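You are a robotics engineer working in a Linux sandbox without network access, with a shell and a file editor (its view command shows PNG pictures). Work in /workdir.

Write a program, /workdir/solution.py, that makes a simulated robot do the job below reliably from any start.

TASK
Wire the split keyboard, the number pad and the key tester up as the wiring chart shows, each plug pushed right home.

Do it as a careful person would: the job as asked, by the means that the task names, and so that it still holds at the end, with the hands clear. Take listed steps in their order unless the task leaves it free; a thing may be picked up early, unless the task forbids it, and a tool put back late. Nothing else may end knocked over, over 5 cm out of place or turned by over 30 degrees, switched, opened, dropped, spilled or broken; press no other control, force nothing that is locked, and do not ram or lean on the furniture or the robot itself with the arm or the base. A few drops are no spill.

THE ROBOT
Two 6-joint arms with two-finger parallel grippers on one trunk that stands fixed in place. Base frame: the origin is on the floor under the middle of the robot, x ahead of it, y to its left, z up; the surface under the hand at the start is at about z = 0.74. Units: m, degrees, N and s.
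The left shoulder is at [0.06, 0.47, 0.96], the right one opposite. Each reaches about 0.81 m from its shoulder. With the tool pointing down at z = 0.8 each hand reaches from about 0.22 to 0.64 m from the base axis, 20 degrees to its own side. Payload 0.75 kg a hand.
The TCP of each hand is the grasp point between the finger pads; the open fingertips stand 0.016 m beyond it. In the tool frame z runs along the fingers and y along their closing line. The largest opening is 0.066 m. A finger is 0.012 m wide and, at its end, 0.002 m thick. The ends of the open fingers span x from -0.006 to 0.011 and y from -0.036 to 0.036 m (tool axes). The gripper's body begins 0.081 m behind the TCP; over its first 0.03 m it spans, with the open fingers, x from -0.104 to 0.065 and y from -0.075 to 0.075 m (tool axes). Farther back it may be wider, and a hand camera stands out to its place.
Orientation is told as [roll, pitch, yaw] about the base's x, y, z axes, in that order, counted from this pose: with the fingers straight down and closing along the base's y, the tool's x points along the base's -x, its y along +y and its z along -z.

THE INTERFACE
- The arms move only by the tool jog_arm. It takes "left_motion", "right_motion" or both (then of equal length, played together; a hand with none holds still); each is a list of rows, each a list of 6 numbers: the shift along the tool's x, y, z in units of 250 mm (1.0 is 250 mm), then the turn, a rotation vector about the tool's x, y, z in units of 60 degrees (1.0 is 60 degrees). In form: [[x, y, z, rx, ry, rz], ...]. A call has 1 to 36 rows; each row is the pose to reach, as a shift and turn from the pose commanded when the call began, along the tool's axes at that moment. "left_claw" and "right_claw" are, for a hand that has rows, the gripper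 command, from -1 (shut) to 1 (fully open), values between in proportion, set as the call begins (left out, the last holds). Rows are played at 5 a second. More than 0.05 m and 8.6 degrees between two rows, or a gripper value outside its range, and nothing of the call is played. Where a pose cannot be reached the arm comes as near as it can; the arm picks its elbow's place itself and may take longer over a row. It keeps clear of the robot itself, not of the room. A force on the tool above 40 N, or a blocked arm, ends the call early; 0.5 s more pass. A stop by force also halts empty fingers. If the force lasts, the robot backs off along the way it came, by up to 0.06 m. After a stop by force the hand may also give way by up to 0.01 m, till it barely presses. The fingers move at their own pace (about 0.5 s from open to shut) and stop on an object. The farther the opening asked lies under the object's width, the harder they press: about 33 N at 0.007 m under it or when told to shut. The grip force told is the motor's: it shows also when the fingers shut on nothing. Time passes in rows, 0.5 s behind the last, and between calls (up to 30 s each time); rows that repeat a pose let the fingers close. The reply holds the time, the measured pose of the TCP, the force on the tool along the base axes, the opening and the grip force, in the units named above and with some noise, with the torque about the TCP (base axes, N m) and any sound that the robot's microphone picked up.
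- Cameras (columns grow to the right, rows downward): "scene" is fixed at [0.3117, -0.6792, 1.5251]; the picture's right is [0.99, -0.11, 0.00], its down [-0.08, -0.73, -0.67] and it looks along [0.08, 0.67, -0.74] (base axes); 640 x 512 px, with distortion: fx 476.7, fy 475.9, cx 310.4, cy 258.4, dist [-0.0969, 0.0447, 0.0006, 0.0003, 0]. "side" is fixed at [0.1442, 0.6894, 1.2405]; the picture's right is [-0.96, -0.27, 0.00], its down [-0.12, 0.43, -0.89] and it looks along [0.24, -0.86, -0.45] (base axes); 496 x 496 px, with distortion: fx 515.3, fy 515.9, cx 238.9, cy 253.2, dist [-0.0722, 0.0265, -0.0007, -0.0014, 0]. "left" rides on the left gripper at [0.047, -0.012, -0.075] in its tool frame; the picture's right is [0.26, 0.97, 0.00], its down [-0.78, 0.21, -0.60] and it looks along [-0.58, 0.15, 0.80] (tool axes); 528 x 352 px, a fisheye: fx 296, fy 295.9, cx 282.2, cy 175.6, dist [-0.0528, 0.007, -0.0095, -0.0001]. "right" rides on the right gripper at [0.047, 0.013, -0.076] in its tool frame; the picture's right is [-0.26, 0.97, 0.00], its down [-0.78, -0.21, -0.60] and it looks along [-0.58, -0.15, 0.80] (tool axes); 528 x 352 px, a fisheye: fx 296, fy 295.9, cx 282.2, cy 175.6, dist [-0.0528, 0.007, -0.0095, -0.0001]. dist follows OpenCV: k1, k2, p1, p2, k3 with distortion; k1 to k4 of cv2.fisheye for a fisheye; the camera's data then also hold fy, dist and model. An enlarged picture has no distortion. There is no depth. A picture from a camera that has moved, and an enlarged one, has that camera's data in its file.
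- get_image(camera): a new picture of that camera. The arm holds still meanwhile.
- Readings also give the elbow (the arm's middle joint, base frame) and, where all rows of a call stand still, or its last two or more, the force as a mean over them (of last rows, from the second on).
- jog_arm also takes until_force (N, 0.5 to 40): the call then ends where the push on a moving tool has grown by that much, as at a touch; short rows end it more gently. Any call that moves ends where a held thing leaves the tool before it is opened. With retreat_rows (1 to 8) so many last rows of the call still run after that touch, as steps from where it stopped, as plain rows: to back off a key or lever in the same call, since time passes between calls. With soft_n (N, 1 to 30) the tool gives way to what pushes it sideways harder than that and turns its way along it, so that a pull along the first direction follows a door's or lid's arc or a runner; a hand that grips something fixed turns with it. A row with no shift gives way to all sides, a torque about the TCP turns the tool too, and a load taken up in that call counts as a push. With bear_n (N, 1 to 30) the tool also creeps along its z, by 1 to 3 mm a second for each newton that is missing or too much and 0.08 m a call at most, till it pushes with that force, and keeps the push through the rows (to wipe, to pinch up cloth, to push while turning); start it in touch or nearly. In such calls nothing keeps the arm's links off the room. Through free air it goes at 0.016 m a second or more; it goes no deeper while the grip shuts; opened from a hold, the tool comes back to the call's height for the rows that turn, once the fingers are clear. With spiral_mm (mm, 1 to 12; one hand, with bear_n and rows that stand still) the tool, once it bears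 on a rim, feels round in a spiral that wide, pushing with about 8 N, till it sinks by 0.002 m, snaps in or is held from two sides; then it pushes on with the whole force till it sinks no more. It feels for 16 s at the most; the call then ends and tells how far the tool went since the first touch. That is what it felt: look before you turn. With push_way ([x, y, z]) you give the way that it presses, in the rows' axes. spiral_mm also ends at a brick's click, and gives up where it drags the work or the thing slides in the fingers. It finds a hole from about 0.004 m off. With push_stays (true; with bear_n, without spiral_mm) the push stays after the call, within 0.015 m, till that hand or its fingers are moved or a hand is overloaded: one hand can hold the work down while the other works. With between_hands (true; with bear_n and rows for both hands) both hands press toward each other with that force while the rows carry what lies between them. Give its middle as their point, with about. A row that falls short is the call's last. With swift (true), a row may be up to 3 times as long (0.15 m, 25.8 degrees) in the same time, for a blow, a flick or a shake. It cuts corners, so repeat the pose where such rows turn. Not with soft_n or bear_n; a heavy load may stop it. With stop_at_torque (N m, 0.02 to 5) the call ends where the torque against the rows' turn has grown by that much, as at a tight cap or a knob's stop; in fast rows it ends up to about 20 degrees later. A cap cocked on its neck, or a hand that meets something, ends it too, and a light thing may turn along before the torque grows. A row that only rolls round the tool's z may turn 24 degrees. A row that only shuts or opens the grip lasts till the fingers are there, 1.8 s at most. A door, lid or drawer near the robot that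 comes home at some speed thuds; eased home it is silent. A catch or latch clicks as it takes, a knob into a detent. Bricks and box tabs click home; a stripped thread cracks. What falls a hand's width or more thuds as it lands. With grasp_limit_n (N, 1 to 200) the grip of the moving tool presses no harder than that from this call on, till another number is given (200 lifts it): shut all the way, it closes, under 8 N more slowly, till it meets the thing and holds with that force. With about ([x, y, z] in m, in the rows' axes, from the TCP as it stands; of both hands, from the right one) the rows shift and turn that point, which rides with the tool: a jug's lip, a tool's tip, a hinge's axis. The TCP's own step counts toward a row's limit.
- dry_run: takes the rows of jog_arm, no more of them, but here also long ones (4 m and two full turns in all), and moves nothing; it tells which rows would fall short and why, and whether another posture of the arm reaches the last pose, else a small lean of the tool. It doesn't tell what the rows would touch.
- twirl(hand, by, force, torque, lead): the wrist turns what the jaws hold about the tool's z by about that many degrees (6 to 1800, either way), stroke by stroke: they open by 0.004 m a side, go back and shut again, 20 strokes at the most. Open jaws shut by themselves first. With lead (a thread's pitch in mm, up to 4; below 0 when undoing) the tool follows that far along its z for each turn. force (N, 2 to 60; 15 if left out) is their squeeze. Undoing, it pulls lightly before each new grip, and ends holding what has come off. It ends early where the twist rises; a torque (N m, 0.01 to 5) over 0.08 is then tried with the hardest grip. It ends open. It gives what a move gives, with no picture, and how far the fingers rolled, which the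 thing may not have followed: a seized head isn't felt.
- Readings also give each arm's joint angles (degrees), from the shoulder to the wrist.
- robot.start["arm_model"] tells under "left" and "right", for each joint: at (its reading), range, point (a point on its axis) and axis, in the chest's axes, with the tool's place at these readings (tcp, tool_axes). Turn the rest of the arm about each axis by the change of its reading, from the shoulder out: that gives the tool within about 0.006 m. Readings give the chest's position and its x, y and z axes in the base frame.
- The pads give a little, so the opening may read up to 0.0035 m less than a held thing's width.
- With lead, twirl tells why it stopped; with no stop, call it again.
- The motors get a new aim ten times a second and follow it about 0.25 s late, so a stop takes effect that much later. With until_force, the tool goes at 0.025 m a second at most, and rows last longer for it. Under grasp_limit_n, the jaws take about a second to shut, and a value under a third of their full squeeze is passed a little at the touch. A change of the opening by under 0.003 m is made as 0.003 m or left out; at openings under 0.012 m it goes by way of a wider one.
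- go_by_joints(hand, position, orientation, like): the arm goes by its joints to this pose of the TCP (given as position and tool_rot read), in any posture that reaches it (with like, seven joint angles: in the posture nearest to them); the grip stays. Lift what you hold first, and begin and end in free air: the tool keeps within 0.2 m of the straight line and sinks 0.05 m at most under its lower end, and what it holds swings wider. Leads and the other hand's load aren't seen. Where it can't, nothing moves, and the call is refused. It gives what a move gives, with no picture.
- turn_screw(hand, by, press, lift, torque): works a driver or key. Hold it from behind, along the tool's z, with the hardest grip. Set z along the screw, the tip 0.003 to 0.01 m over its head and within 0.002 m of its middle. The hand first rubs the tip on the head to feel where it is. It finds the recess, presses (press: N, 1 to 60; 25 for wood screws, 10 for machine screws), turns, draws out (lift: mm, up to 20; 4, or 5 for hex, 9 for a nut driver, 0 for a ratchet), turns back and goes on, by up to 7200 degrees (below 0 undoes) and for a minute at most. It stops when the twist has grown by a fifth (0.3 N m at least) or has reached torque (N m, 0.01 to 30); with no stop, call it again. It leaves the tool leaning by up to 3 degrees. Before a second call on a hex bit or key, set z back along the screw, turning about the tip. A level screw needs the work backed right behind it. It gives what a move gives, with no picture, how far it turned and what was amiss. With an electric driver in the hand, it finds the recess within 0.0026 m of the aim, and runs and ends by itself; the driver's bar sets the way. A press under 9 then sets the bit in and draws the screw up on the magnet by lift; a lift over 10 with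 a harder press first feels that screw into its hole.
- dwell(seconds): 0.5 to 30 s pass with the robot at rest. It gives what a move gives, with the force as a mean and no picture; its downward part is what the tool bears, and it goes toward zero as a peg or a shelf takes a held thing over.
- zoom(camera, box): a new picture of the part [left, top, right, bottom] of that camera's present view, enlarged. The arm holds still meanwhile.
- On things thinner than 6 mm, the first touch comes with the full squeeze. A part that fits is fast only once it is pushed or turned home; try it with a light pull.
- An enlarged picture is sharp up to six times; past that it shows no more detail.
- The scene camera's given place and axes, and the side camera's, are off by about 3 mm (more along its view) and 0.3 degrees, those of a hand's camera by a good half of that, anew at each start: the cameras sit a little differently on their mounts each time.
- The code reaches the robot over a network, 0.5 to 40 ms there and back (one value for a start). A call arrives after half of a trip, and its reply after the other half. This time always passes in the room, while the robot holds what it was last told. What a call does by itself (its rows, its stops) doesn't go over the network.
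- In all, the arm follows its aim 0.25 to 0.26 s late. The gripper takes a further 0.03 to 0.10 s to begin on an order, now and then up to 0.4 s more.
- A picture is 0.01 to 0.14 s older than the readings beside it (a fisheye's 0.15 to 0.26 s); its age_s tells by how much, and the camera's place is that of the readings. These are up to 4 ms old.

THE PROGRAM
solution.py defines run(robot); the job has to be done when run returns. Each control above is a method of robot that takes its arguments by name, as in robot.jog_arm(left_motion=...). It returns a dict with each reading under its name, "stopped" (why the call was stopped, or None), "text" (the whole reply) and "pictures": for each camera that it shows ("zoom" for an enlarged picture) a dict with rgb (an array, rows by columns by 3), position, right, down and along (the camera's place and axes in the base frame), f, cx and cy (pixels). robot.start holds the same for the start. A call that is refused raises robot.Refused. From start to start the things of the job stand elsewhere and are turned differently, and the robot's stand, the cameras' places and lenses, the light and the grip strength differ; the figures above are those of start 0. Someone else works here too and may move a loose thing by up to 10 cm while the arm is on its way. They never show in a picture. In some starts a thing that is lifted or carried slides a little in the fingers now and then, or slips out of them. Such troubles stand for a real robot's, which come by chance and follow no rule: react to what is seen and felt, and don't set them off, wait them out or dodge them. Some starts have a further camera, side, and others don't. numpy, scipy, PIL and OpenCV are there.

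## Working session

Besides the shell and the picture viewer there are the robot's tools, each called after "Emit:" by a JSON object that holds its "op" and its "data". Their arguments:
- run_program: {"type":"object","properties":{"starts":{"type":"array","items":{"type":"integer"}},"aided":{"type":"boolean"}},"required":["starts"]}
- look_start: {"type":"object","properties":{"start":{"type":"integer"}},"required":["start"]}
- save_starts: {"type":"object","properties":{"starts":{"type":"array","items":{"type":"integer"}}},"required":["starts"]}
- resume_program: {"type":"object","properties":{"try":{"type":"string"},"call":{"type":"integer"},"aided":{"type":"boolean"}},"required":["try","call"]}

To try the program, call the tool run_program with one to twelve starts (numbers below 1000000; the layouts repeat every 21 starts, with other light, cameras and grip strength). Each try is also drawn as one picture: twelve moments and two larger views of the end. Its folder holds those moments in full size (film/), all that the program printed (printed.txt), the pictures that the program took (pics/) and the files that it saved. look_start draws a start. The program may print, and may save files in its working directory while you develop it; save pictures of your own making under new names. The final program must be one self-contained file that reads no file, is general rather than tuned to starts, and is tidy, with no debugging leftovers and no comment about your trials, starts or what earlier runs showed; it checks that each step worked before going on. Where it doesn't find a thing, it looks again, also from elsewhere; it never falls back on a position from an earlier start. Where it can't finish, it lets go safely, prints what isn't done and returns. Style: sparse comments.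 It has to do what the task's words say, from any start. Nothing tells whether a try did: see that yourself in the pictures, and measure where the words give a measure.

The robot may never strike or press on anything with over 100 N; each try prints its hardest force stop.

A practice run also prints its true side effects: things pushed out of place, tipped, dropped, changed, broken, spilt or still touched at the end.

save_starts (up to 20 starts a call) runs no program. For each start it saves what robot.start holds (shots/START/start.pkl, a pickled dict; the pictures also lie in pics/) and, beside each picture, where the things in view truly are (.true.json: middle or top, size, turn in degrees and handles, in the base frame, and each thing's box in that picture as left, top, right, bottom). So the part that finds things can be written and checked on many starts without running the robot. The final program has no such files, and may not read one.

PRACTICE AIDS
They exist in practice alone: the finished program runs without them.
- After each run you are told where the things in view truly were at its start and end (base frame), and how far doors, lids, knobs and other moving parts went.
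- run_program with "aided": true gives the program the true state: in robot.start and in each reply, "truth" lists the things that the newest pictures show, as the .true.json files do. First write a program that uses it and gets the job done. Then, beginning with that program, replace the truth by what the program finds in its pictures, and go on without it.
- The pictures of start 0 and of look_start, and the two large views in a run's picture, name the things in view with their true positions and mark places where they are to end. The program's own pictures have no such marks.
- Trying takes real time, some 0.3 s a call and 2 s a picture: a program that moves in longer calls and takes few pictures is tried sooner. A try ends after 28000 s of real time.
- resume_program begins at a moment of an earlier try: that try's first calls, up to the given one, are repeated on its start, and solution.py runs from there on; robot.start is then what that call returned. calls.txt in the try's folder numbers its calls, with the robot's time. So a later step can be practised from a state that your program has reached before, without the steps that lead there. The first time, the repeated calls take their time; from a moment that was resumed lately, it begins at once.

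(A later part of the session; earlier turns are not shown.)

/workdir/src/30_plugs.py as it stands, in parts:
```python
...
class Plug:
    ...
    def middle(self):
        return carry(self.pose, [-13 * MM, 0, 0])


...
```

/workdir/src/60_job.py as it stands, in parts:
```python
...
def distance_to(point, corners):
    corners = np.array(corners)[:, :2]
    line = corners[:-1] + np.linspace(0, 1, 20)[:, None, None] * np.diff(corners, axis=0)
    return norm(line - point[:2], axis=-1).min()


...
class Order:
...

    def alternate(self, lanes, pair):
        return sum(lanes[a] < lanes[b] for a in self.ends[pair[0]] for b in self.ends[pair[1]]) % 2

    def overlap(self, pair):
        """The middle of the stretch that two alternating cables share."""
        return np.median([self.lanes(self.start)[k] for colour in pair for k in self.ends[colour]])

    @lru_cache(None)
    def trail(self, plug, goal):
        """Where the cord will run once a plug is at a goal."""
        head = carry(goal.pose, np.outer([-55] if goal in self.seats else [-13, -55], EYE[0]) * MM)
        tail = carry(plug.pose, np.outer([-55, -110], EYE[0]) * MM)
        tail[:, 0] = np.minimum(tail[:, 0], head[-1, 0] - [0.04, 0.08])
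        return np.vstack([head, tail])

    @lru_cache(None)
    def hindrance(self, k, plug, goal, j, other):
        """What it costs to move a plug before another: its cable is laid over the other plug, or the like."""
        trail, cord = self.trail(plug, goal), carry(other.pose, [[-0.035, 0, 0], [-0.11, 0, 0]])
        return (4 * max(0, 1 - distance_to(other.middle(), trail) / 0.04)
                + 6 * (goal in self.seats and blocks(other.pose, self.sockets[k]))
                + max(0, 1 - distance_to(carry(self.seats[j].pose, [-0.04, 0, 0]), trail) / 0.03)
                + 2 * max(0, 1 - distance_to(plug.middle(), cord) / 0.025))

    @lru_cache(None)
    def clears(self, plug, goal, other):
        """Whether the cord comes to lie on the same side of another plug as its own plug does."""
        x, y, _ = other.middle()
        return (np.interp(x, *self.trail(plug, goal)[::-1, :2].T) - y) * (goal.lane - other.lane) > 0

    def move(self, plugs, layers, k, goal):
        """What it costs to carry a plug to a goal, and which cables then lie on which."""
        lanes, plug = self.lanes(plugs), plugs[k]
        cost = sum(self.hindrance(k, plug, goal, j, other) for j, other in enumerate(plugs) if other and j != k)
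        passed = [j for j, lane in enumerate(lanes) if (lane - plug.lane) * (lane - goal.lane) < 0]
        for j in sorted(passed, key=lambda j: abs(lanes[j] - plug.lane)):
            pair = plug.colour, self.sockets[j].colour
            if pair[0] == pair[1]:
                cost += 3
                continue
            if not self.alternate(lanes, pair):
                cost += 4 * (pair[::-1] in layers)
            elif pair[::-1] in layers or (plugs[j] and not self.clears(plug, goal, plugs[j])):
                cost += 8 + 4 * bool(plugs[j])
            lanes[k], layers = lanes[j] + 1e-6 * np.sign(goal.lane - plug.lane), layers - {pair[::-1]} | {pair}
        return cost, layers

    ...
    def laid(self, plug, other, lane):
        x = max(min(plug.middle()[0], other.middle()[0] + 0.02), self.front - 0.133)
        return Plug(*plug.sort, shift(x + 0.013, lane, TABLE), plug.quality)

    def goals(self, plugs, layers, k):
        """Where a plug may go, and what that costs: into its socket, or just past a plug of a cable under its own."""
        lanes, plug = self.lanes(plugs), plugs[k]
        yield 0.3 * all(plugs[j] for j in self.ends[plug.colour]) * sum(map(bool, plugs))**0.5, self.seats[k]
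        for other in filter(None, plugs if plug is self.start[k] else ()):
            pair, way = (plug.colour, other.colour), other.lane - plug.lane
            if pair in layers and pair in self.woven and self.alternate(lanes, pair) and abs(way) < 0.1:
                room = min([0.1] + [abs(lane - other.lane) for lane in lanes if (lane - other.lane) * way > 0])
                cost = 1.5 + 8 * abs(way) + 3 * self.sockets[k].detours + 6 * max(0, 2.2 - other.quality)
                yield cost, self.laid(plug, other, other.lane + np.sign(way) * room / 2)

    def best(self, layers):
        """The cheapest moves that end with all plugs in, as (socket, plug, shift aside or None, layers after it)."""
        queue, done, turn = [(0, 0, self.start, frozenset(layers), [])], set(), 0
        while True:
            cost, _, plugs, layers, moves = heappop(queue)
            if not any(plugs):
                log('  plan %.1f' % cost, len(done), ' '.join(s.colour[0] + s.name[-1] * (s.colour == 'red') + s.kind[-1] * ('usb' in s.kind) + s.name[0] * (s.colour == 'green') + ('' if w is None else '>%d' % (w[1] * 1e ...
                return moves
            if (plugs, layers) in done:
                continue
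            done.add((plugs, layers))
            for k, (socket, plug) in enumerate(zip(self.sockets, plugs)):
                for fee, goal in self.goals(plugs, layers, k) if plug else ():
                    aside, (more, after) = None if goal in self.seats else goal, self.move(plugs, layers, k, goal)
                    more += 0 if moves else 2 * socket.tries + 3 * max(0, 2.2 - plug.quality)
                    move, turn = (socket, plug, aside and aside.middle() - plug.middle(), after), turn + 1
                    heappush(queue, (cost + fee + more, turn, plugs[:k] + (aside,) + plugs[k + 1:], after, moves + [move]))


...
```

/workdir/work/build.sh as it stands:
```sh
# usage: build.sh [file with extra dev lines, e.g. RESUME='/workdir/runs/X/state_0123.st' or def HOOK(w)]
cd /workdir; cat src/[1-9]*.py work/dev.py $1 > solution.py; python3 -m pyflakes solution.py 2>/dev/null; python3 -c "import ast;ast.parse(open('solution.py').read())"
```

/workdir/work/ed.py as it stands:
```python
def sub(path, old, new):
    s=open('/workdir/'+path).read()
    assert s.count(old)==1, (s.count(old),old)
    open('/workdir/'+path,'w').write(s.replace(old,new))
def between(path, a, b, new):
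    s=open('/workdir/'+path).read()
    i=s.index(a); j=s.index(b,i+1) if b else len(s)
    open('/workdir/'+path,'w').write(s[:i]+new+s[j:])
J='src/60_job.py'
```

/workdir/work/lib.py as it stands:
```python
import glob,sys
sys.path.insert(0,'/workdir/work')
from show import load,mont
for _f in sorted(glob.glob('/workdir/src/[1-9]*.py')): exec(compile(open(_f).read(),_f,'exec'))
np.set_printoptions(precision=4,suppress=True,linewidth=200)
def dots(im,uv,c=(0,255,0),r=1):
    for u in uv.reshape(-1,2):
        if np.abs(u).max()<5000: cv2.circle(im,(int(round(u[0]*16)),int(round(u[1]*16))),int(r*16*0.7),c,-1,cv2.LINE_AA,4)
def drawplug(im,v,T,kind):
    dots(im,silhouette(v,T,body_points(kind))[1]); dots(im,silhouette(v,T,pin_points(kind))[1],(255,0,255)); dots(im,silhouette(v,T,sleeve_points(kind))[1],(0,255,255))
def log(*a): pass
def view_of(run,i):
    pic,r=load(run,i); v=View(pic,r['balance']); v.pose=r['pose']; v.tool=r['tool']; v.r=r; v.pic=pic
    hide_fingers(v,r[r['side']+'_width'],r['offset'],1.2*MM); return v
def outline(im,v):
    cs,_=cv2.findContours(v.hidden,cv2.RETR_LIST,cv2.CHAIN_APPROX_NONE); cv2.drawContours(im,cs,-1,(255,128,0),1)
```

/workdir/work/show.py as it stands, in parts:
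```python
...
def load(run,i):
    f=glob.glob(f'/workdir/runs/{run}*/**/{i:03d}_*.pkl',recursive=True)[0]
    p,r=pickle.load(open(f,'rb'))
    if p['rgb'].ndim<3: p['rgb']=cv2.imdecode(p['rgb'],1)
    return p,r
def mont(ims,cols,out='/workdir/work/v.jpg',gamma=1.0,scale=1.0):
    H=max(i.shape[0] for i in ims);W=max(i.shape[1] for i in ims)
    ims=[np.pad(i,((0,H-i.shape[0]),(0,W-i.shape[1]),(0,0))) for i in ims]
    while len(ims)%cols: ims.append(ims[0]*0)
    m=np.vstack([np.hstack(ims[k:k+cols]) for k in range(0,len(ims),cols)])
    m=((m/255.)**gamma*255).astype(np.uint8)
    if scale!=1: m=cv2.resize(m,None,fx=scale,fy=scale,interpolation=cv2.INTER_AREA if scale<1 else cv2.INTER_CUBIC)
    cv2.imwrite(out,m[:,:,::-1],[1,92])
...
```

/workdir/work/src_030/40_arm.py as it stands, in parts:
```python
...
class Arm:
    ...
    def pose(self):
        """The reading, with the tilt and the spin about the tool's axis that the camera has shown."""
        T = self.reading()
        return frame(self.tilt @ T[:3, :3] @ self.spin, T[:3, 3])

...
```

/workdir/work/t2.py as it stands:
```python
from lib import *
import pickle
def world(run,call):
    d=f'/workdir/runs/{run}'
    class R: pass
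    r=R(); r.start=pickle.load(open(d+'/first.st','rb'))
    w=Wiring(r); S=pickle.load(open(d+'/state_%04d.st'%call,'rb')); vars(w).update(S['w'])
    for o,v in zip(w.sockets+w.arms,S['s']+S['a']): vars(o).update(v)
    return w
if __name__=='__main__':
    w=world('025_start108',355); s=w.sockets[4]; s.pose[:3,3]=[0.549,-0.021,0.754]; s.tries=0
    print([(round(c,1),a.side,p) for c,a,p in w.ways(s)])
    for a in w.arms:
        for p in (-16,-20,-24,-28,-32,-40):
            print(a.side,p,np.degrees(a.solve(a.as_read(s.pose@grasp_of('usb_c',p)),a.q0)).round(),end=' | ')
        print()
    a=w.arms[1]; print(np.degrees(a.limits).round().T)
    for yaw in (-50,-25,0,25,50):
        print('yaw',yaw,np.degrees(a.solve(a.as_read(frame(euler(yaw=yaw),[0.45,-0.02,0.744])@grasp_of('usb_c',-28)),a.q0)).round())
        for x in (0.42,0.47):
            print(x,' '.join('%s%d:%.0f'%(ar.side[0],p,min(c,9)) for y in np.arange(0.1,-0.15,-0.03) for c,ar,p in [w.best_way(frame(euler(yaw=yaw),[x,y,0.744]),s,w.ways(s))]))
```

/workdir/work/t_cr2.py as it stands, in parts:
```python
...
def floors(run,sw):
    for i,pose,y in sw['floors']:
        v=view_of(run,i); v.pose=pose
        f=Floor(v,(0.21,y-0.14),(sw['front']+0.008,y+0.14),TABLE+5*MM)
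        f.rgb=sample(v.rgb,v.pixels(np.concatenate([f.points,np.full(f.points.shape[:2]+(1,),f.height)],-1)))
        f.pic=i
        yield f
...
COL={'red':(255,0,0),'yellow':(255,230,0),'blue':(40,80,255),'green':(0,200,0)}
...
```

Emit:
{"op": "run_program", "data": {"starts": [49,45,58,43,47,53], "aided": true}}

```text
start 49: the program ran to its end; ended at 740 s after 607 calls; force stops 0; side effects: none; picture: runs/036_start49/film.png
truly, at the start (base frame, m): red cable middle [0.309, 0.142, 0.743]; red plug middle [0.38, 0.222, 0.745], turned -70.0 degrees; red plug middle [0.414, 0.128, 0.745], turned -70.0 degrees; yellow cable middle [0.303, 0.136, 0.744]; yellow plug middle [0.42, 0.175, 0.744], turned -90.0 degrees; yellow plug middle [0.368, 0.067, 0.744], turned -97.0 degrees; blue cable middle [0.273, -0.01, 0.743]; blue plug middle [0.339, 0.116, 0.745], turned -69.0 degrees; blue plug middle [0.402, -0.056, 0.744], turned -66.0 degrees; green cable middle [0.298, -0.256, 0.743]; green plug middle [0.407, -0.25, 0.745], turned -114.0 degrees; green plug middle [0.365, -0.341, 0.745], turned -114.0 degrees; main keyboard half middle [0.537, -0.105, 0.761], turned -93.0 degrees; power pack middle [0.522, 0.294, 0.773], turned -93.0 degrees; key tester middle [0.548, 0.175, 0.767], turned -90.0 degrees; number pad middle [0.535, 0.041, 0.761], turned -96.0 degrees
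truly, at the end (base frame, m): red cable middle [0.393, 0.251, 0.754]; red plug middle [0.486, 0.295, 0.768], turned -90.0 degrees; red plug middle [0.486, 0.217, 0.768], turned -89.0 degrees; yellow cable middle [0.392, 0.087, 0.751]; yellow plug middle [0.486, 0.133, 0.768], turned -90.0 degrees; yellow plug middle [0.485, 0.039, 0.755], turned -90.0 degrees; blue cable middle [0.388, 0.051, 0.751]; blue plug middle [0.486, 0.175, 0.768], turned -90.0 degrees; blue plug middle [0.485, -0.071, 0.755], turned -90.0 degrees; green cable middle [0.392, -0.182, 0.747]; green plug middle [0.488, -0.146, 0.755], turned -90.0 degrees; green plug middle [0.488, -0.221, 0.755], turned -91.0 degrees; power pack middle [0.549, 0.294, 0.773], turned -90.0 degrees; second keyboard half middle [0.549, -0.262, 0.761], turned -90.0 degrees; key tester middle [0.549, 0.175, 0.767], turned -90.0 degrees; main keyboard half middle [0.549, -0.106, 0.761], turned -90.0 degrees

start 45: the program ran to its end; ended at 1107 s after 889 calls; force stops 0; side effects: none; picture: runs/036_start45/film.png
truly, at the start (base frame, m): red cable middle [0.372, 0.125, 0.743]; red plug middle [0.471, 0.165, 0.745], turned -95.0 degrees; red plug middle [0.462, 0.066, 0.745], turned -95.0 degrees; yellow cable middle [0.34, 0.049, 0.744]; yellow plug middle [0.421, 0.122, 0.744], turned -74.0 degrees; yellow plug middle [0.441, 0.022, 0.744], turned -76.0 degrees; blue cable middle [0.354, -0.124, 0.742]; blue plug middle [0.447, -0.017, 0.744], turned -82.0 degrees; blue plug middle [0.471, -0.204, 0.744], turned -82.0 degrees; green cable middle [0.337, -0.328, 0.743]; green plug middle [0.408, -0.245, 0.745], turned -68.0 degrees; green plug middle [0.445, -0.338, 0.745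], turned -68.0 degrees; main keyboard half middle [0.598, -0.153, 0.761], turned -90.0 degrees; number pad middle [0.591, -0.018, 0.761], turned -97.0 degrees; second keyboard half middle [0.579, -0.313, 0.761], turned -91.0 degrees; key tester middle [0.582, 0.132, 0.767], turned -85.0 degrees
truly, at the end (base frame, m): red cable middle [0.442, 0.215, 0.754]; red plug middle [0.536, 0.253, 0.768], turned -90.0 degrees; red plug middle [0.536, 0.177, 0.767], turned -90.0 degrees; yellow cable middle [0.446, 0.051, 0.757]; yellow plug middle [0.536, 0.093, 0.768], turned -90.0 degrees; yellow plug middle [0.535, -0.022, 0.755], turned -90.0 degrees; blue cable middle [0.44, 0.008, 0.749]; blue plug middle [0.536, 0.135, 0.768], turned -90.0 degrees; blue plug middle [0.535, -0.118, 0.755], turned -90.0 degrees; green cable middle [0.442, -0.232, 0.747]; green plug middle [0.539, -0.193, 0.755], turned -90.0 degrees; green plug middle [0.539, -0.273, 0.755], turned -90.0 degrees; second keyboard half middle [0.599, -0.313, 0.761], turned -90.0 degrees; power pack middle [0.599, 0.253, 0.773], turned -90.0 degrees; main keyboard half middle [0.599, -0.153, 0.761], turned -90.0 degrees; key tester middle [0.599, 0.135, 0.767], turned -90.0 degrees

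start 58: the program ran to its end; ended at 687 s after 561 calls; force stops 0; side effects: none; picture: runs/036_start58/film.png
truly, at the start (base frame, m): red cable middle [0.332, 0.163, 0.743]; red plug middle [0.44, 0.165, 0.745], turned -118.0 degrees; red plug middle [0.383, 0.062, 0.745], turned -126.0 degrees; yellow cable middle [0.311, 0.066, 0.744]; yellow plug middle [0.399, 0.136, 0.744], turned -79.0 degrees; yellow plug middle [0.407, 0.021, 0.744], turned -84.0 degrees; blue cable middle [0.319, -0.109, 0.743]; blue plug middle [0.44, -0.036, 0.744], turned -101.0 degrees; blue plug middle [0.404, -0.221, 0.744], turned -101.0 degrees; green cable middle [0.341, -0.224, 0.743]; green plug middle [0.443, -0.186, 0.745], turned -97.0 degrees; green plug middle [0.431, -0.285, 0.745], turned -97.0 degrees; key tester middle [0.542, 0.125, 0.767], turned -84.0 degrees; main keyboard half middle [0.543, -0.147, 0.761], turned -85.0 degrees; power pack middle [0.54, 0.254, 0.773], turned -90.0 degrees; number pad middle [0.548, -0.014, 0.761], turned -90.0 degrees
truly, at the end (base frame, m): red cable middle [0.393, 0.211, 0.754]; red plug middle [0.486, 0.253, 0.768], turned -90.0 degrees; red plug middle [0.486, 0.169, 0.768], turned -90.0 degrees; yellow cable middle [0.393, 0.036, 0.751]; yellow plug middle [0.486, 0.086, 0.768], turned -90.0 degrees; yellow plug middle [0.485, -0.015, 0.755], turned -90.0 degrees; blue cable middle [0.386, 0.01, 0.751]; blue plug middle [0.486, 0.127, 0.767], turned -90.0 degrees; blue plug middle [0.485, -0.11, 0.755], turned -90.0 degrees; green cable middle [0.392, -0.227, 0.747]; green plug middle [0.488, -0.185, 0.755], turned -90.0 degrees; green plug middle [0.488, -0.271, 0.755], turned -90.0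 degrees; second keyboard half middle [0.549, -0.311, 0.761], turned -90.0 degrees; power pack middle [0.549, 0.253, 0.773], turned -90.0 degrees; main keyboard half middle [0.549, -0.145, 0.761], turned -90.0 degrees; key tester middle [0.549, 0.127, 0.767], turned -90.0 degrees

start 43: the program ran to its end; ended at 679 s after 571 calls; force stops 0; side effects: none; picture: runs/036_start43/film.png
truly, at the start (base frame, m): red cable middle [0.317, 0.312, 0.744]; red plug middle [0.391, 0.384, 0.745], turned -73.0 degrees; red plug middle [0.423, 0.296, 0.745], turned -72.0 degrees; yellow cable middle [0.333, 0.3, 0.743]; yellow plug middle [0.432, 0.341, 0.744], turned -96.0 degrees; yellow plug middle [0.42, 0.241, 0.744], turned -94.0 degrees; blue cable middle [0.301, 0.138, 0.742]; blue plug middle [0.441, 0.163, 0.744], turned -121.0 degrees; blue plug middle [0.341, 0.002, 0.744], turned -121.0 degrees; green cable middle [0.279, -0.249, 0.743]; green plug middle [0.365, -0.182, 0.745], turned -80.0 degrees; green plug middle [0.383, -0.28, 0.745], turned -80.0 degrees; main keyboard half middle [0.536, -0.056, 0.761], turned -90.0 degrees; power pack middle [0.544, 0.345, 0.773], turned -86.0 degrees; number pad middle [0.537, 0.079, 0.761], turned -87.0 degrees; key tester middle [0.538, 0.223, 0.767], turned -91.0 degrees
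truly, at the end (base frame, m): red cable middle [0.393, 0.305, 0.754]; red plug middle [0.486, 0.345, 0.768], turned -90.0 degrees; red plug middle [0.486, 0.265, 0.768], turned -90.0 degrees; yellow cable middle [0.393, 0.13, 0.752]; yellow plug middle [0.486, 0.181, 0.768], turned -90.0 degrees; yellow plug middle [0.485, 0.079, 0.755], turned -90.0 degrees; blue cable middle [0.389, 0.099, 0.749]; blue plug middle [0.486, 0.223, 0.768], turned -90.0 degrees; blue plug middle [0.484, -0.025, 0.755], turned -90.0 degrees; green cable middle [0.392, -0.135, 0.747]; green plug middle [0.488, -0.1, 0.755], turned -90.0 degrees; green plug middle [0.488, -0.173, 0.755], turned -90.0 degrees; power pack middle [0.549, 0.345, 0.773], turned -90.0 degrees; key tester middle [0.549, 0.223, 0.767], turned -90.0 degrees; second keyboard half middle [0.549, -0.213, 0.761], turned -90.0 degrees; number pad middle [0.549, 0.079, 0.761], turned -90.0 degrees

start 47: the program ran to its end; ended at 807 s after 650 calls; force stops 0; side effects: none; picture: runs/036_start47/film.png
truly, at the start (base frame, m): red cable middle [0.35, 0.231, 0.743]; red plug middle [0.451, 0.278, 0.745], turned -87.0 degrees; red plug middle [0.438, 0.184, 0.745], turned -89.0 degrees; yellow cable middle [0.366, 0.1, 0.743]; yellow plug middle [0.463, 0.118, 0.744], turned -110.0 degrees; yellow plug middle [0.446, 0.026, 0.744], turned -109.0 degrees; blue cable middle [0.368, -0.151, 0.742]; blue plug middle [0.467, -0.049, 0.744], turned -86.0 degrees; blue plug middle [0.479, -0.238, 0.744], turned -86.0 degrees; green cable middle [0.289, -0.255, 0.742]; green plug middle [0.378, -0.193, 0.745], turned -82.0 degrees; green plug middle [0.392, -0.292, 0.745], turned -83.0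 degrees; key tester middle [0.587, 0.132, 0.767], turned -92.0 degrees; power pack middle [0.579, 0.255, 0.773], turned -84.0 degrees; number pad middle [0.587, -0.002, 0.761], turned -85.0 degrees; main keyboard half middle [0.581, -0.145, 0.761], turned -88.0 degrees
truly, at the end (base frame, m): red cable middle [0.443, 0.213, 0.754]; red plug middle [0.536, 0.253, 0.768], turned -90.0 degrees; red plug middle [0.536, 0.172, 0.768], turned -90.0 degrees; yellow cable middle [0.442, 0.048, 0.751]; yellow plug middle [0.536, 0.088, 0.768], turned -90.0 degrees; yellow plug middle [0.535, 0.001, 0.754], turned -89.0 degrees; blue cable middle [0.437, 0.009, 0.751]; blue plug middle [0.536, 0.13, 0.768], turned -90.0 degrees; blue plug middle [0.535, -0.11, 0.755], turned -90.0 degrees; green cable middle [0.442, -0.23, 0.747]; green plug middle [0.538, -0.185, 0.755], turned -90.0 degrees; green plug middle [0.538, -0.273, 0.755], turned -90.0 degrees; power pack middle [0.599, 0.253, 0.773], turned -90.0 degrees; second keyboard half middle [0.599, -0.313, 0.761], turned -90.0 degrees; main keyboard half middle [0.599, -0.145, 0.761], turned -90.0 degrees; key tester middle [0.599, 0.13, 0.767], turned -90.0 degrees

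start 53: the program ran to its end; ended at 657 s after 553 calls; force stops 0; side effects: none; picture: runs/036_start53/film.png
truly, at the start (base frame, m): red cable middle [0.311, 0.266, 0.743]; red plug middle [0.409, 0.309, 0.745], turned -94.0 degrees; red plug middle [0.401, 0.209, 0.745], turned -94.0 degrees; yellow cable middle [0.31, 0.151, 0.744]; yellow plug middle [0.415, 0.169, 0.744], turned -112.0 degrees; yellow plug middle [0.381, 0.07, 0.744], turned -108.0 degrees; blue cable middle [0.265, 0.011, 0.742]; blue plug middle [0.363, 0.12, 0.744], turned -83.0 degrees; blue plug middle [0.377, -0.072, 0.744], turned -85.0 degrees; green cable middle [0.332, -0.282, 0.743]; green plug middle [0.427, -0.229, 0.745], turned -88.0 degrees; green plug middle [0.43, -0.329, 0.745], turned -88.0 degrees; key tester middle [0.539, 0.187, 0.767], turned -87.0 degrees; power pack middle [0.533, 0.305, 0.773], turned -85.0 degrees; main keyboard half middle [0.548, -0.103, 0.761], turned -90.0 degrees; number pad middle [0.547, 0.056, 0.761], turned -88.0 degrees
truly, at the end (base frame, m): red cable middle [0.392, 0.266, 0.754]; red plug middle [0.486, 0.303, 0.768], turned -90.0 degrees; red plug middle [0.486, 0.229, 0.768], turned -90.0 degrees; yellow cable middle [0.392, 0.098, 0.751]; yellow plug middle [0.486, 0.145, 0.768], turned -90.0 degrees; yellow plug middle [0.485, 0.058, 0.755], turned -90.0 degrees; blue cable middle [0.39, 0.059, 0.752]; blue plug middle [0.486, 0.187, 0.768], turned -90.0 degrees; blue plug middle [0.483, -0.072, 0.755], turned -89.0 degrees; green cable middle [0.392, -0.192, 0.747]; green plug middle [0.488, -0.146, 0.755], turned -90.0 degrees; green plug middle [0.488, -0.239, 0.755], turned -90.0 degrees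; power pack middle [0.549, 0.303, 0.773], turned -90.0 degrees; second keyboard half middle [0.549, -0.28, 0.761], turned -90.0 degrees; key tester middle [0.549, 0.187, 0.767], turned -90.0 degrees; main keyboard half middle [0.548, -0.106, 0.761], turned -89.0 degrees
```

```bash
cd /workdir; python3 work/sum.py 036 | cut -c1-250
```

```text
== 036_start43
25 main half LINK (372,-178|10) 2.66 right -12 0.1 g8.8 e2 P18 c0.2
40 second half LINK (396,-281|-47) 2.65 right -16 0.0 g8.8 MISS MISS e7 P18 c0.2
67 main half USB (355,1|-29) 2.60 right -16 0.0 g11.9 <STOP@77  the arm was blocked; > e3 P24 c-0.1
80 key tester USB 1 (452,165|-9) 2.53 left -16 0.0 g15.0 e3 P18 c-0.0
93 number pad USB (435,243|-2) 2.68 left -16 0.0 g11.7 e4 P18 c-0.1
108 key tester POWER (430,300|36) 2.07 left -16 0.0 SHIFT(r 0 -16 F) g9.9 lay(452,354|0)
111 key tester USB 2 (434,324|59) 2.30 left -16 0.0 g14.8 e4 P24 c-0.1
125 key tester POWER (452,362|19) 2.61 left -12 0.1 g9.9 e3 P18 c0.2
138 power pack OUT (411,396|32) 2.65 left -12 0.2 g9.9 e2 P18 c0.2 c0.2 c0.2 c-0.0 c-0.1 c-0.2 c-0.1 c0.2 c0.2
== 036_start45
26 power pack OUT (484,162|-4) 2.71 left -16 0.0 g9.9 e2 P21 c0.2
42 number pad USB (450,15|9) 2.71 right -32 0.0 g12.0 e4 P18 c-0.1
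59 key tester USB 2 (444,152|40) 2.32 left -16 0.0 SHIFT(y 0 -16 F) g15.0 lay(426,14|0)
64 key tester POWER (472,56|-38) 2.55 left -16 0.0 g9.9 e3 P18 c0.1
78 key tester USB 2 (434,43|34) 2.60 left -16 0.0 g15.0 e4 P18 c-0.1
94 main half USB (477,-205|5) 2.54 right -16 0.0 g12.0 e5 P21 c-0.1
110 key tester USB 1 (458,-13|2) 2.49 left -20 0.2 land-12/307 !!the blue plug lies under a cable
116 main half LINK (417,-239|19) 2.34 right -12 0.2 g9.0 e1 P21 c0.1
128 second half LINK (456,-338|-33) 2.65 right -16 0.0 g9.0 e1 P21 c0.3
138 key tester USB 1 (461,-13|2) 2.44 left -24 0.0 DRAG(b) down[1.2, -3.6, 0.5] g0.0 g0.0 g0.0 !!the blue cord was not gripped cleanly
142 key tester USB 1 (461,-13|-3) 2.24 left -16 0.3 land-12/295 g15.0 <pop@146> !!a cord hangs on the blue plug lay(476,145|0) c0.2 c0.1 c-0.1 c-0.1 c0.2 c0.3
167 key tester USB 1 (484,159|45) 2.51 left -16 0.0 land-6/7 g15.0 e3 P18 c-0.1
181 number pad USB (539,45|21) 2.58 right -40 5.4 g11.7 e4 P11 c0.7 c0.8
195 again number pad USB 1.301866051985367 g0.0 c2.8 !!the yellow plug slipped out
198 again number pad USB 3.0042475156364494 down[-0.1, -0.3, 14.9] g0.0 c2.8 !!the yellow plug slipped out
201 again number pad USB 2.953020152851632 down[-2.5, 1.2, 5.8] g11.7 <pop@204> lay(450,-38|0) c0.2 c0.1 c-0.1 c-0.1 c-0.1 c0.2 c0.4
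215 number pad USB (457,-48|-34) 2.62 right -32 0.2 g11.7 MISS e8 P18 c-0.1 c0.2 c0.1 c-0.1 c-0.1 c-0.1 c-0.1 c0.1 c0.4
== 036_start47
25 key tester USB 2 (469,112|-20) 2.69 left -16 0.0 g14.9 e3 P21 c0.0
41 number pad USB (462,24|-8) 2.68 left -36 0.0 g12.0 !!the yellow plug sits badly in the fingers lay(503,29|0)
49 second half LINK (397,-291|5) 2.32 right -8 0.4 g8.9 e1 P18 c0.2
62 main half LINK (377,-152|57) 2.45 right -12 0.1 SHIFT(g 1 -12 F) down[1.0, 1.3, 6.4] g8.9 lay(428,-249|0)
68 main half LINK (426,-208|41) 2.28 right -12 0.1 SHIFT(g 1 -12 F) g8.9 lay(428,-252|0)
74 main half USB (493,-234|-1) 2.49 right -16 0.0 g12.0 e4 P21 c-0.1
90 main half LINK (436,-244|9) 2.50 right -12 0.1 g8.9 e1 P21 c0.3
102 power pack OUT (461,280|3) 2.64 left -16 0.0 g9.8 e3 P18 c1.4 c1.5
116 again power pack OUT 1.4485387589216674 g9.8 e3 P30(miss [9.0, -0.3, -0.0]) c0.2
123 key tester POWER (473,167|-16) 2.66 left -16 0.0 g9.8 e2 P21 c0.2
135 key tester USB 1 (484,-46|-23) 2.53 left -28 1.0 g14.9 e4 P14 c0.2
148 number pad USB (497,21|-2) 2.71 left -40 0.0 g12.0 e5 P14 c0.1 c-0.8 c0.3 c0.2 c-0.0 c0.1 c-0.2 c0.2 c0.1
== 036_start49
26 power pack OUT (386,226|20) 2.75 left -16 0.0 g9.9 e3 P18 c0.2
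42 number pad USB (380,71|-30) 2.64 left -16 0.0 g11.9 e4 P18 c-0.1
59 key tester USB 1 (369,185|37) 2.46 left -16 0.0 SHIFT(b 0 -16 F) land+12/247 !!the blue plug lies under a cable
65 main half LINK (416,-257|-25) 2.75 right -16 0.0 g9.0 e2 P18 c0.3
78 second half LINK (367,-348|-58) 2.61 right -16 0.0 g9.0 e2 P18 c0.2
91 main half USB (417,-44|13) 2.53 right -16 0.0 g12.0 e3 P18 c-0.1
104 key tester USB 1 (360,198|36) 2.45 left -20 0.0 DRAG(b) g0.0 g0.0 g2.2
108 key tester POWER (426,126|-26) 2.69 left -16 0.0 g9.9 e4 P21 c0.3
122 key tester USB 2 (465,275|43) 2.37 left 0 inf DRAG(y) g0.0 g2.0
128 key tester USB 2 (404,246|55) 2.44 left -16 0.0 land+6/4 roll0/9 g14.8 e4 P18 c-0.0
142 key tester USB 1 (315,94|42) 2.50 left -20 0.0 land-12/4 g15.0 e3 P18 c-0.0 c0.2 c0.3 c-0.0 c-0.1 c-0.1 c-0.1 c0.3 c0.3
== 036_start53
26 power pack OUT (419,299|-5) 2.65 left -8 0.3 g9.9 e2 P18 c0.3
40 key tester POWER (413,210|-16) 2.68 left -12 0.1 g9.9 e2 P18 c0.3
55 number pad USB (395,70|-19) 2.68 left -16 0.0 g12.1 e4 P18 c-0.0
71 main half USB (393,-69|2) 2.59 right -16 0.0 g11.9 e4 P21 c-0.1
87 key tester USB 2 (430,168|7) 2.65 left -16 0.0 SHIFT(y 0 -16 F) g15.0 lay(426,93|0)
93 key tester USB 1 (380,129|10) 2.67 left -16 0.0 g15.0 e3 P21 c0.0
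109 key tester USB 2 (443,115|5) 2.71 left -16 0.0 g15.0 e3 P18 c0.1
122 main half LINK (433,-235|0) 2.64 right -16 0.0 g9.0 e3 P21 c0.0
134 second half LINK (438,-329|-33) 2.64 right -16 0.0 g9.0 e3 P21 c0.0 c0.3 c0.3 c0.0 c0.1 c-0.1 c-0.1 c0.1 c0.0
== 036_start58
25 power pack OUT (448,162|-26) 2.68 left -16 0.0 g9.9 e2 P18 c0.2
39 key tester USB 2 (410,143|8) 2.59 left -16 0.0 SHIFT(y 0 -16 F) g14.8 lay(451,50|0)
43 key tester POWER (390,59|-57) 2.25 left -16 0.0 land-24/0 g9.9 e2 P18 c0.3
56 main half LINK (454,-185|-6) 2.72 right -16 0.0 g8.8 e2 P21 c0.2
68 second half LINK (442,-284|-8) 2.53 right -12 0.1 g8.8 e2 P21 c0.2
81 number pad USB (421,26|20) 2.58 right -20 0.0 land-18/0 g11.9 e3 P21 c-0.1
95 key tester USB 2 (463,49|-11) 2.62 left -16 0.0 g14.9 e3 P21 c-0.0
109 key tester USB 1 (454,-34|-10) 2.61 left -36 3.4 g14.9 e8 P14 c0.3
126 main half USB (408,-213|-57) 2.56 right -16 0.0 g11.9 e3 P18 c-0.1 c0.2 c0.3 c0.2 c-0.1 c-0.0 c-0.1 c0.1 c0.2
```

```bash
cd /workdir; for s in 49 45 47; do echo == $s; grep -E "^  (order|plan)" runs/036_start$s/log.txt | cut -c1-210 | head -10; done
```

```text
== 49
  order b>r b>y y>r woven ry br by [222.1 126.4 127.4 173.8 69.9 -54.9 -251.7 -356.5] seen b>r280 y>r265 b>r283 b>y267
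  plan 7.6 393 rT ba>-93 yc ya>-87 rR ya ba bc gm gs
  order b>r b>y y>r woven ry br by [300.3 129.9 183. 184. 78.2 -47.3 -250.3 -354.2] seen y>r311 b>y268
  plan 5.5 92 yc ba>41 ya>-96 rR ya ba bc gm gs
  order b>r b>y y>r woven ry br by [300.3 127.5 178.1 215.3 45.2 -51.1 -250. -352.8] seen y>r335 b>y323
  plan 6.1 59 ba>79 ya>-128 rR ya ba bc gm gs
  order b>r b>y y>r woven ry br by [300.3 127.4 183.7 220.7 45.2 -46.8 -251.6 -356.6] seen y>r336 b>y324
  plan 8.8 58 gm gs ba>76 ya>-134 rR ya ba bc
  order b>r b>y y>r woven ry br by [300.3 126.5 182.9 219.7 45.2 -46.7 -129.4 -337.4] seen y>r335 b>y324
  plan 8.1 30 gs ba>77 ya>-133 rR ya ba bc
== 45
  order y>r woven ry [163.8 64.2 -19.4 119.1 19.1 -205.9 -248.2 -340.6] seen y>r328 y>r320
  plan 7.7 140 rT yc ya>-95 rR ya ba bc gm gs
  order y>r woven ry [244.7 60.2 -26.1 125.5 13.3 -205.9 -247.6 -340.9] seen y>r381 y>r374
  plan 6.4 69 yc ya>-103 rR ya ba bc gm gs
  order y>b y>r woven ry by [244.7 69.7 -16. 144. -17.3 -207. -248.5 -341.6] seen y>r398 y>b421
  plan 11.6 75 ya>-117 rR ya bc ba gm gs
  order y>b woven by [244.7 64. -16.3 40.5 -17.3 -206.8 -249.1 -341.7] seen y>b344
  plan 9.5 37 rR ya bc ba gm gs
  order y>b woven by [244.7 168. -16.3 36.4 -17.3 -206.5 -248.5 -341.7] seen y>b343
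  plan 9.5 21 ya bc ba gm gs
== 47
  order g>b woven bg [276.1 182.1 -49.9 117. 25.6 -240.5 -193.8 -294.1] seen g>b325
  plan 8.1 252 ya yc ba gs gm>-61 bc gm rT rR
  order g>b woven bg [279.3 185.1 -47.2 90.9 26.6 -240.3 -194.1 -293.3] seen g>b325
  plan 7.2 149 yc ba gs gm>-60 bc gm rT rR
  order g>b woven bg [279.2 185.4 -46.5 90.9 23.4 -240.1 -194.1 -293. ] seen g>b325
  plan 7.1 164 gs yc gm>-60 ba bc gm rT rR
  order g>b woven bg [279.5 185.9 -46. 90.9 23.2 -237.2 -163.9 -269.6] seen g>b338
  plan 5.7 56 gm>-89 yc ba bc gm rT rR
  order g>b woven bg [279.6 185.8 -46.1 90.9 23.5 -234.3 -216.9 -269.6] seen g>b391
  plan 8.6 56 gm>-35 yc ba bc gm rT rR
```

```bash
cd /workdir/work; cat > e.py <<'EOF'
from ed import *
sub(J,"return (4 * max(0, 1 - distance_to(other.middle(), trail) / 0.04)","return (9 * max(0, 1 - distance_to(other.middle(), trail) / 0.035)")
sub(J,"""        passed = [j for j""","""        low, high = sorted(lanes[j] for j in self.ends[plug.colour])
        riders = [other for other in filter(None, plugs) if (other.colour, plug.colour) in layers
                  and low - 0.02 < other.lane < high + 0.02]
        cost += 15 * abs(goal.lane - plug.lane) * len(riders)
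        passed = [j for j""")
between(J,"    def goals(self","    def best(self",'''    @lru_cache(None)
    def in_the_way(self, plug):
        return any(self.hindrance(k, other, self.seats[k], k, plug) > 5
                   for k, other in enumerate(self.start) if other and other is not plug)

    def goals(self, plugs, layers, k):
        """Where a plug may go, and what that costs: into its socket, out of the way, or past a plug of a lower cable."""
        lanes, plug = self.lanes(plugs), plugs[k]
        yield 0.3 * all(plugs[j] for j in self.ends[plug.colour]) * sum(map(bool, plugs))**0.5, self.seats[k]
        if plug is not self.start[k]:
            return
        fee = 2 + 3 * self.sockets[k].detours
        for way in (-0.055, 0.055) if self.in_the_way(plug) else ():
            yield fee + 0.5, self.laid(plug, plug, plug.lane + way)
        for other in filter(None, plugs):
            pair, way = (plug.colour, other.colour), other.lane - plug.lane
            if pair in layers and pair in self.woven and self.alternate(lanes, pair) and abs(way) < 0.1:
                room = min([0.1] + [abs(lane - other.lane) for lane in lanes if (lane - other.lane) * way > 0])
                yield (fee + 8 * abs(way) + 6 * max(0, 2.2 - other.quality),
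                       self.laid(plug, other, other.lane + np.sign(way) * room / 2))

''')
EOF
python3 e.py; time python3 t_ord.py "[0]" "range(21)" 2>&1 | cut -c1-260
```

```text
L0 r0 y>r woven ry |   plan 12.9 583 yc>-81 ya>55 rT rR ya yc ba bc gm gs | 161 61 -17 202 103 -217 -298 -390 / 245 165 124 82 -16 -123 -197 -275
L1 r0 r>y woven ry |   plan 11.7 1176 bc rR>-92 yc>54 rR ba yc ya rT gm gs | 396 308 176 354 255 9 -178 -278 / 348 266 223 183 82 -17 -92 -169
L2 r0 y>r b>g woven ry bg |   plan 5.6 148 yc ya>-89 rT rR ya ba gm bc gs | 228 130 13 172 72 -180 -117 -211 / 287 210 168 126 34 -77 -152 -244
L3 r0 y>r woven ry |   plan 7.6 260 ba>-55 yc ya>-98 rT rR ya ba bc gm gs | 167 68 -15 122 22 -209 -251 -344 / 247 169 127 86 -20 -119 -193 -274
L4 r0 r>y b>y woven ry |   plan 5.9 93 rT rR>73 rR ya bc ba yc gm gs | 219 144 40 167 74 -139 -237 -336 / 303 212 171 129 42 -66 -141 -235
L5 r0 g>b woven bg |   plan 9.8 333 ya yc gm>-74 ba bc rT rR gm gs | 283 187 -45 121 30 -239 -193 -295 / 260 180 138 95 4 -106 -181 -269
L6 r0 woven |   plan 2.6 107 rT rR ya yc ba bc gm gs | 319 223 3 179 71 -137 -236 -340 / 302 210 167 126 37 -61 -136 -216
L7 r0 b>y b>r y>r woven ry br by |   plan 8.6 451 ba>-94 yc ya>-88 rT rR ya ba bc gm gs | 221 126 127 173 69 -54 -252 -357 / 300 223 180 139 45 -54 -129 -205
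L7 r0 b>y b>r y>r woven ry br by |   plan 8.1 450 ba>-101 yc ya>-88 rT rR ya ba bc gm gs | 223 128 129 175 71 -53 -249 -354 / 301 225 183 141 46 -51 -126 -201
L8 r0 woven |   plan 2.7 73 ya ba yc bc rT rR gm gs | 403 301 78 225 128 -81 -193 -290 / 369 284 241 200 90 -10 -85 -158
L9 r0 woven |   plan 2.7 54 rT rR ya ba yc bc gm gs | 353 253 75 208 107 -90 -202 -303 / 359 268 226 184 82 -9 -84 -160
L10 r0 r>y woven ry |   plan 4.5 74 rT rR ya yc ba bc gm gs | 208 109 -34 117 16 -246 -280 -378 / 249 169 128 85 -13 -107 -182 -263
L11 r0 y>b woven by |   plan 5.2 133 rT rR yc bc ya>54 ba ya gm gs | 298 203 112 162 65 -76 -234 -335 / 303 230 188 146 57 -68 -143 -239
L12 r0 r>y woven ry |   plan 3.4 41 rT ya rR yc ba bc gm gs | 232 131 36 193 95 -146 -246 -331 / 304 229 187 145 55 -55 -130 -219
L13 r0 y>r g>b woven ry |   plan 4.7 102 yc ya>-61 ya rT rR ba bc gm gs | 284 183 59 197 100 -108 -170 -236 / 339 260 218 176 87 -7 -81 -162
L14 r0 b>y woven by |   plan 7.1 309 bc ya ba yc rT rR gm gs | 384 276 165 226 124 -17 -94 -179 / 343 258 218 176 86 -12 -87 -170
L15 r0 b>g woven bg |   plan 5.5 197 ya yc rT rR gs gm ba bc | 448 339 103 278 176 -75 -33 -115 / 386 300 257 214 111 27 -46 -136
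L16 r0 y>r b>g woven ry bg |   plan 7.6 551 yc ya>-108 rT rR ya ba bc gm gs | 165 63 -35 135 20 -225 -190 -290 / 256 175 132 90 -10 -105 -180 -266
L17 r0 r>y woven ry |   plan 3.5 46 rT ya rR yc ba bc gm gs | 164 79 -49 139 41 -233 -277 -374 / 246 165 122 81 -13 -107 -182 -281
L18 r0 r>y woven ry |   plan 2.6 36 rT rR ya yc ba bc gm gs | 150 59 -39 113 11 -224 -285 -381 / 254 177 136 93 -14 -117 -193 -267
L19 r0 y>r woven ry |   plan 3.6 86 bc yc ba ya rT rR gm gs | 251 159 82 209 116 -99 -150 -251 / 251 164 121 79 -20 -127 -202 -270
L20 r0 r>y g>b woven ry |   plan 14.1 486 rT ya rR yc gm bc ba gs | 162 68 -78 120 19 -274 -157 -251 / 243 161 119 77 -17 -121 -197 -281
real	0m13.837s
user	0m13.129s
sys	0m0.874s
```

```bash
cd /workdir/work; cat > e.py <<'EOF'
from ed import *
sub(J,"9 * max(0, 1 - distance_to(other.middle(), trail) / 0.035)","9 * np.exp(-(distance_to(other.middle(), trail) / 0.018)**2)")
sub(J,"cost += 4 * (pair[::-1] in layers)","cost += 5 * (pair[::-1] in layers)")
EOF
python3 e.py; time python3 t_ord.py "[0]" "range(21)" 2>&1 | cut -c1-130
```

```text
L0 r0 y>r woven ry |   plan 11.1 546 yc>-81 ya>55 rT rR yc ya ba bc gm gs | 161 61 -17 202 103 -217 -298 -390 / 245 165 124 82 -16
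L1 r0 r>y woven ry |   plan 11.2 1041 gm gs rR>66 bc ba yc ya rR rT | 396 308 176 354 255 9 -178 -278 / 348 266 223 183 82 -17 -92
L2 r0 b>g y>r woven ry bg |   plan 5.7 152 yc ya>-89 rT rR ya ba gm bc gs | 228 130 13 172 72 -180 -117 -211 / 287 210 168 126 34 
L3 r0 y>r woven ry |   plan 7.8 307 ba>-55 yc ya>-98 rT rR ya ba bc gm gs | 167 68 -15 122 22 -209 -251 -344 / 247 169 127 86 -20 
L4 r0 r>y b>y woven ry |   plan 5.4 105 rT rR>73 rR bc ya ba yc gm gs | 219 144 40 167 74 -139 -237 -336 / 303 212 171 129 42 -66 
L5 r0 g>b woven bg |   plan 7.5 303 gm>-74 rR rT yc ya ba bc gm gs | 283 187 -45 121 30 -239 -193 -295 / 260 180 138 95 4 -106 -18
L6 r0 woven |   plan 2.7 104 yc ya rR rT ba bc gm gs | 319 223 3 179 71 -137 -236 -340 / 302 210 167 126 37 -61 -136 -216
L7 r0 b>r b>y y>r woven ry br by |   plan 8.6 609 ba>-94 yc ya>-88 rT rR ya ba bc gm gs | 221 126 127 173 69 -54 -252 -357 / 300 2
L7 r0 b>r b>y y>r woven ry br by |   plan 8.2 512 ba>-101 yc ya>-88 rT rR ya ba bc gm gs | 223 128 129 175 71 -53 -249 -354 / 301 
L8 r0 woven |   plan 2.7 84 ya ba yc bc gm gs rR rT | 403 301 78 225 128 -81 -193 -290 / 369 284 241 200 90 -10 -85 -158
L9 r0 woven |   plan 2.7 60 rT rR ya ba yc bc gm gs | 353 253 75 208 107 -90 -202 -303 / 359 268 226 184 82 -9 -84 -160
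L10 r0 r>y woven ry |   plan 4.6 60 rT rR yc ya ba bc gm gs | 208 109 -34 117 16 -246 -280 -378 / 249 169 128 85 -13 -107 -182 -26
L11 r0 y>b woven by |   plan 5.3 178 rT rR ya>54 yc bc ba ya gm gs | 298 203 112 162 65 -76 -234 -335 / 303 230 188 146 57 -68 -14
L12 r0 r>y woven ry |   plan 3.6 47 rT ya rR yc ba bc gm gs | 232 131 36 193 95 -146 -246 -331 / 304 229 187 145 55 -55 -130 -219
L13 r0 g>b y>r woven ry |   plan 4.9 114 ya>-55 rT rR ya yc ba bc gm gs | 284 183 59 197 100 -108 -170 -236 / 339 260 218 176 87 -
L14 r0 b>y woven by |   plan 5.8 200 ya ba yc bc rR rT gs gm | 384 276 165 226 124 -17 -94 -179 / 343 258 218 176 86 -12 -87 -170
L15 r0 b>g woven bg |   plan 4.3 132 yc ya rR rT gm gs ba bc | 448 339 103 278 176 -75 -33 -115 / 386 300 257 214 111 27 -46 -136
L16 r0 b>g y>r woven ry bg |   plan 6.6 447 yc ya>-108 rT rR ya ba bc gm gs | 165 63 -35 135 20 -225 -190 -290 / 256 175 132 90 -1
L17 r0 r>y woven ry |   plan 3.6 48 rT ya rR yc ba bc gm gs | 164 79 -49 139 41 -233 -277 -374 / 246 165 122 81 -13 -107 -182 -281
L18 r0 r>y woven ry |   plan 2.8 39 rT rR yc ya ba bc gm gs | 150 59 -39 113 11 -224 -285 -381 / 254 177 136 93 -14 -117 -193 -267
L19 r0 y>r woven ry |   plan 3.8 95 gs gm bc yc ba ya rR rT | 251 159 82 209 116 -99 -150 -251 / 251 164 121 79 -20 -127 -202 -270
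L20 r0 r>y g>b woven ry |   plan 14.1 572 rT ya rR yc gm bc ba gs | 162 68 -78 120 19 -274 -157 -251 / 243 161 119 77 -17 -121 -19
real	0m11.244s
user	0m11.107s
sys	0m0.580s
```

```bash
cd /workdir/work; cat > t_top.py <<'EOF'
from t_cr2 import *
# top views of the start layouts from cached sweeps
ims=[]
for L in eval(sys.argv[1]):
    fn=[f for f in sorted(glob.glob('sw_*.pk')) if int(f[:-3].split('start')[1])%21==L][0]
    run=fn[3:-3]; sw=pickle.load(open(fn,'rb'))[0]
    canvas=np.full((400,950,3),70,np.uint8); dist=np.full((400,950),9.)
    for f in floors(run,sw):
        r=np.round((0.6-f.points[...,0])*1e3).astype(int); c=np.round((0.5-f.points[...,1])*1e3).astype(int)
        d=np.abs(f.points[...,1]-f.points[...,1].mean())+~f.seen*5
        ok=(r>=0)&(r<400)&(c>=0)&(c<950); ok[ok]&=d[ok]<dist[r[ok],c[ok]]
        canvas[r[ok],c[ok]]=np.clip(f.rgb[ok],0,255); dist[r[ok],c[ok]]=d[ok]
    W=world(run,sw['state'])
    for s,col in zip(W.sockets,['red','red','blue','yellow','yellow','blue','green','green']):
        cv2.circle(canvas,(int((0.5-s.pose[1,3])*1e3),int((0.6-s.pose[0,3])*1e3)),5,COL[col],-1)
    cv2.putText(canvas,f'L{L}',(5,20),0,0.7,(255,0,255),2)
    ims.append(cv2.resize(canvas[30:],None,fx=.7,fy=.7,interpolation=cv2.INTER_AREA))
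mont(ims,2)
EOF
python3 t_top.py "[20,0,1,7,3,14]"
```

```text
(no output)
```

View /workdir/work/v.jpg

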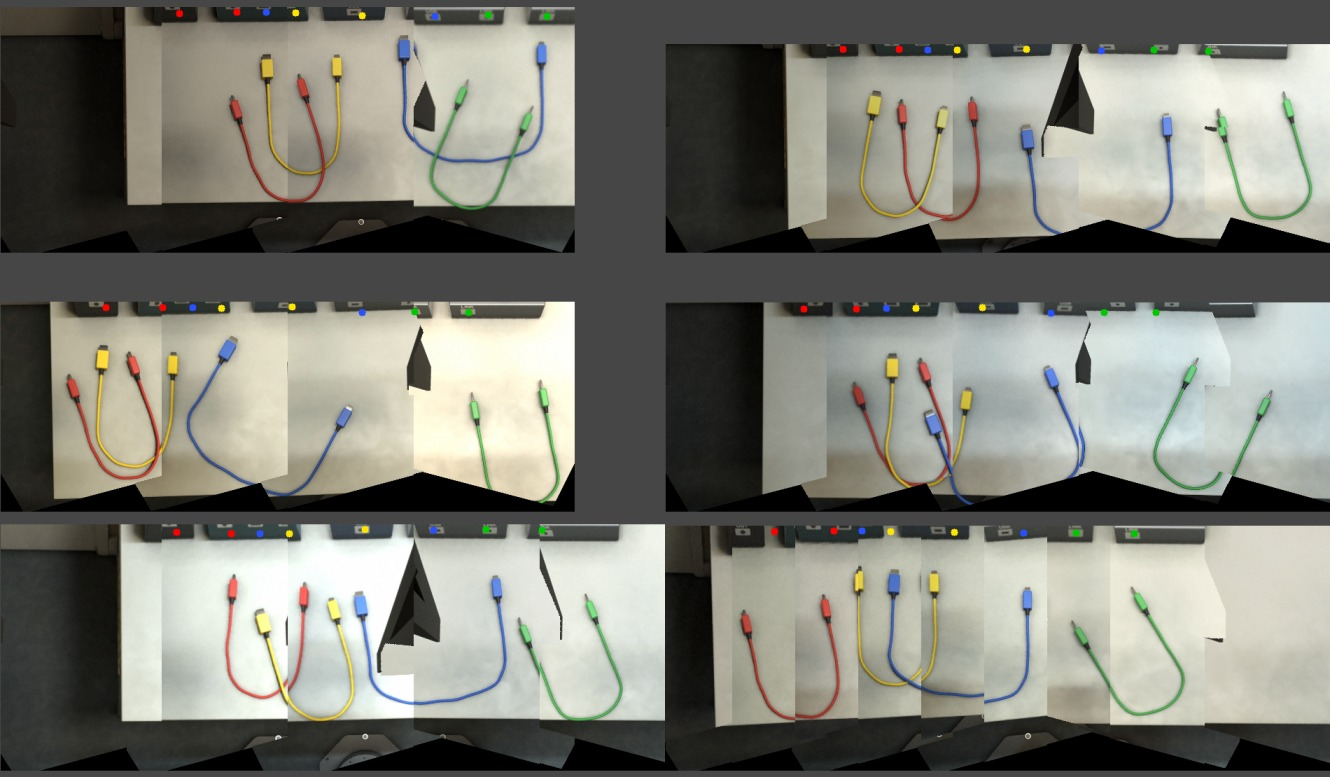

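```bash
cd /workdir/work; sh build.sh; cp -r ../src src_037
```

```text
(no output)
```

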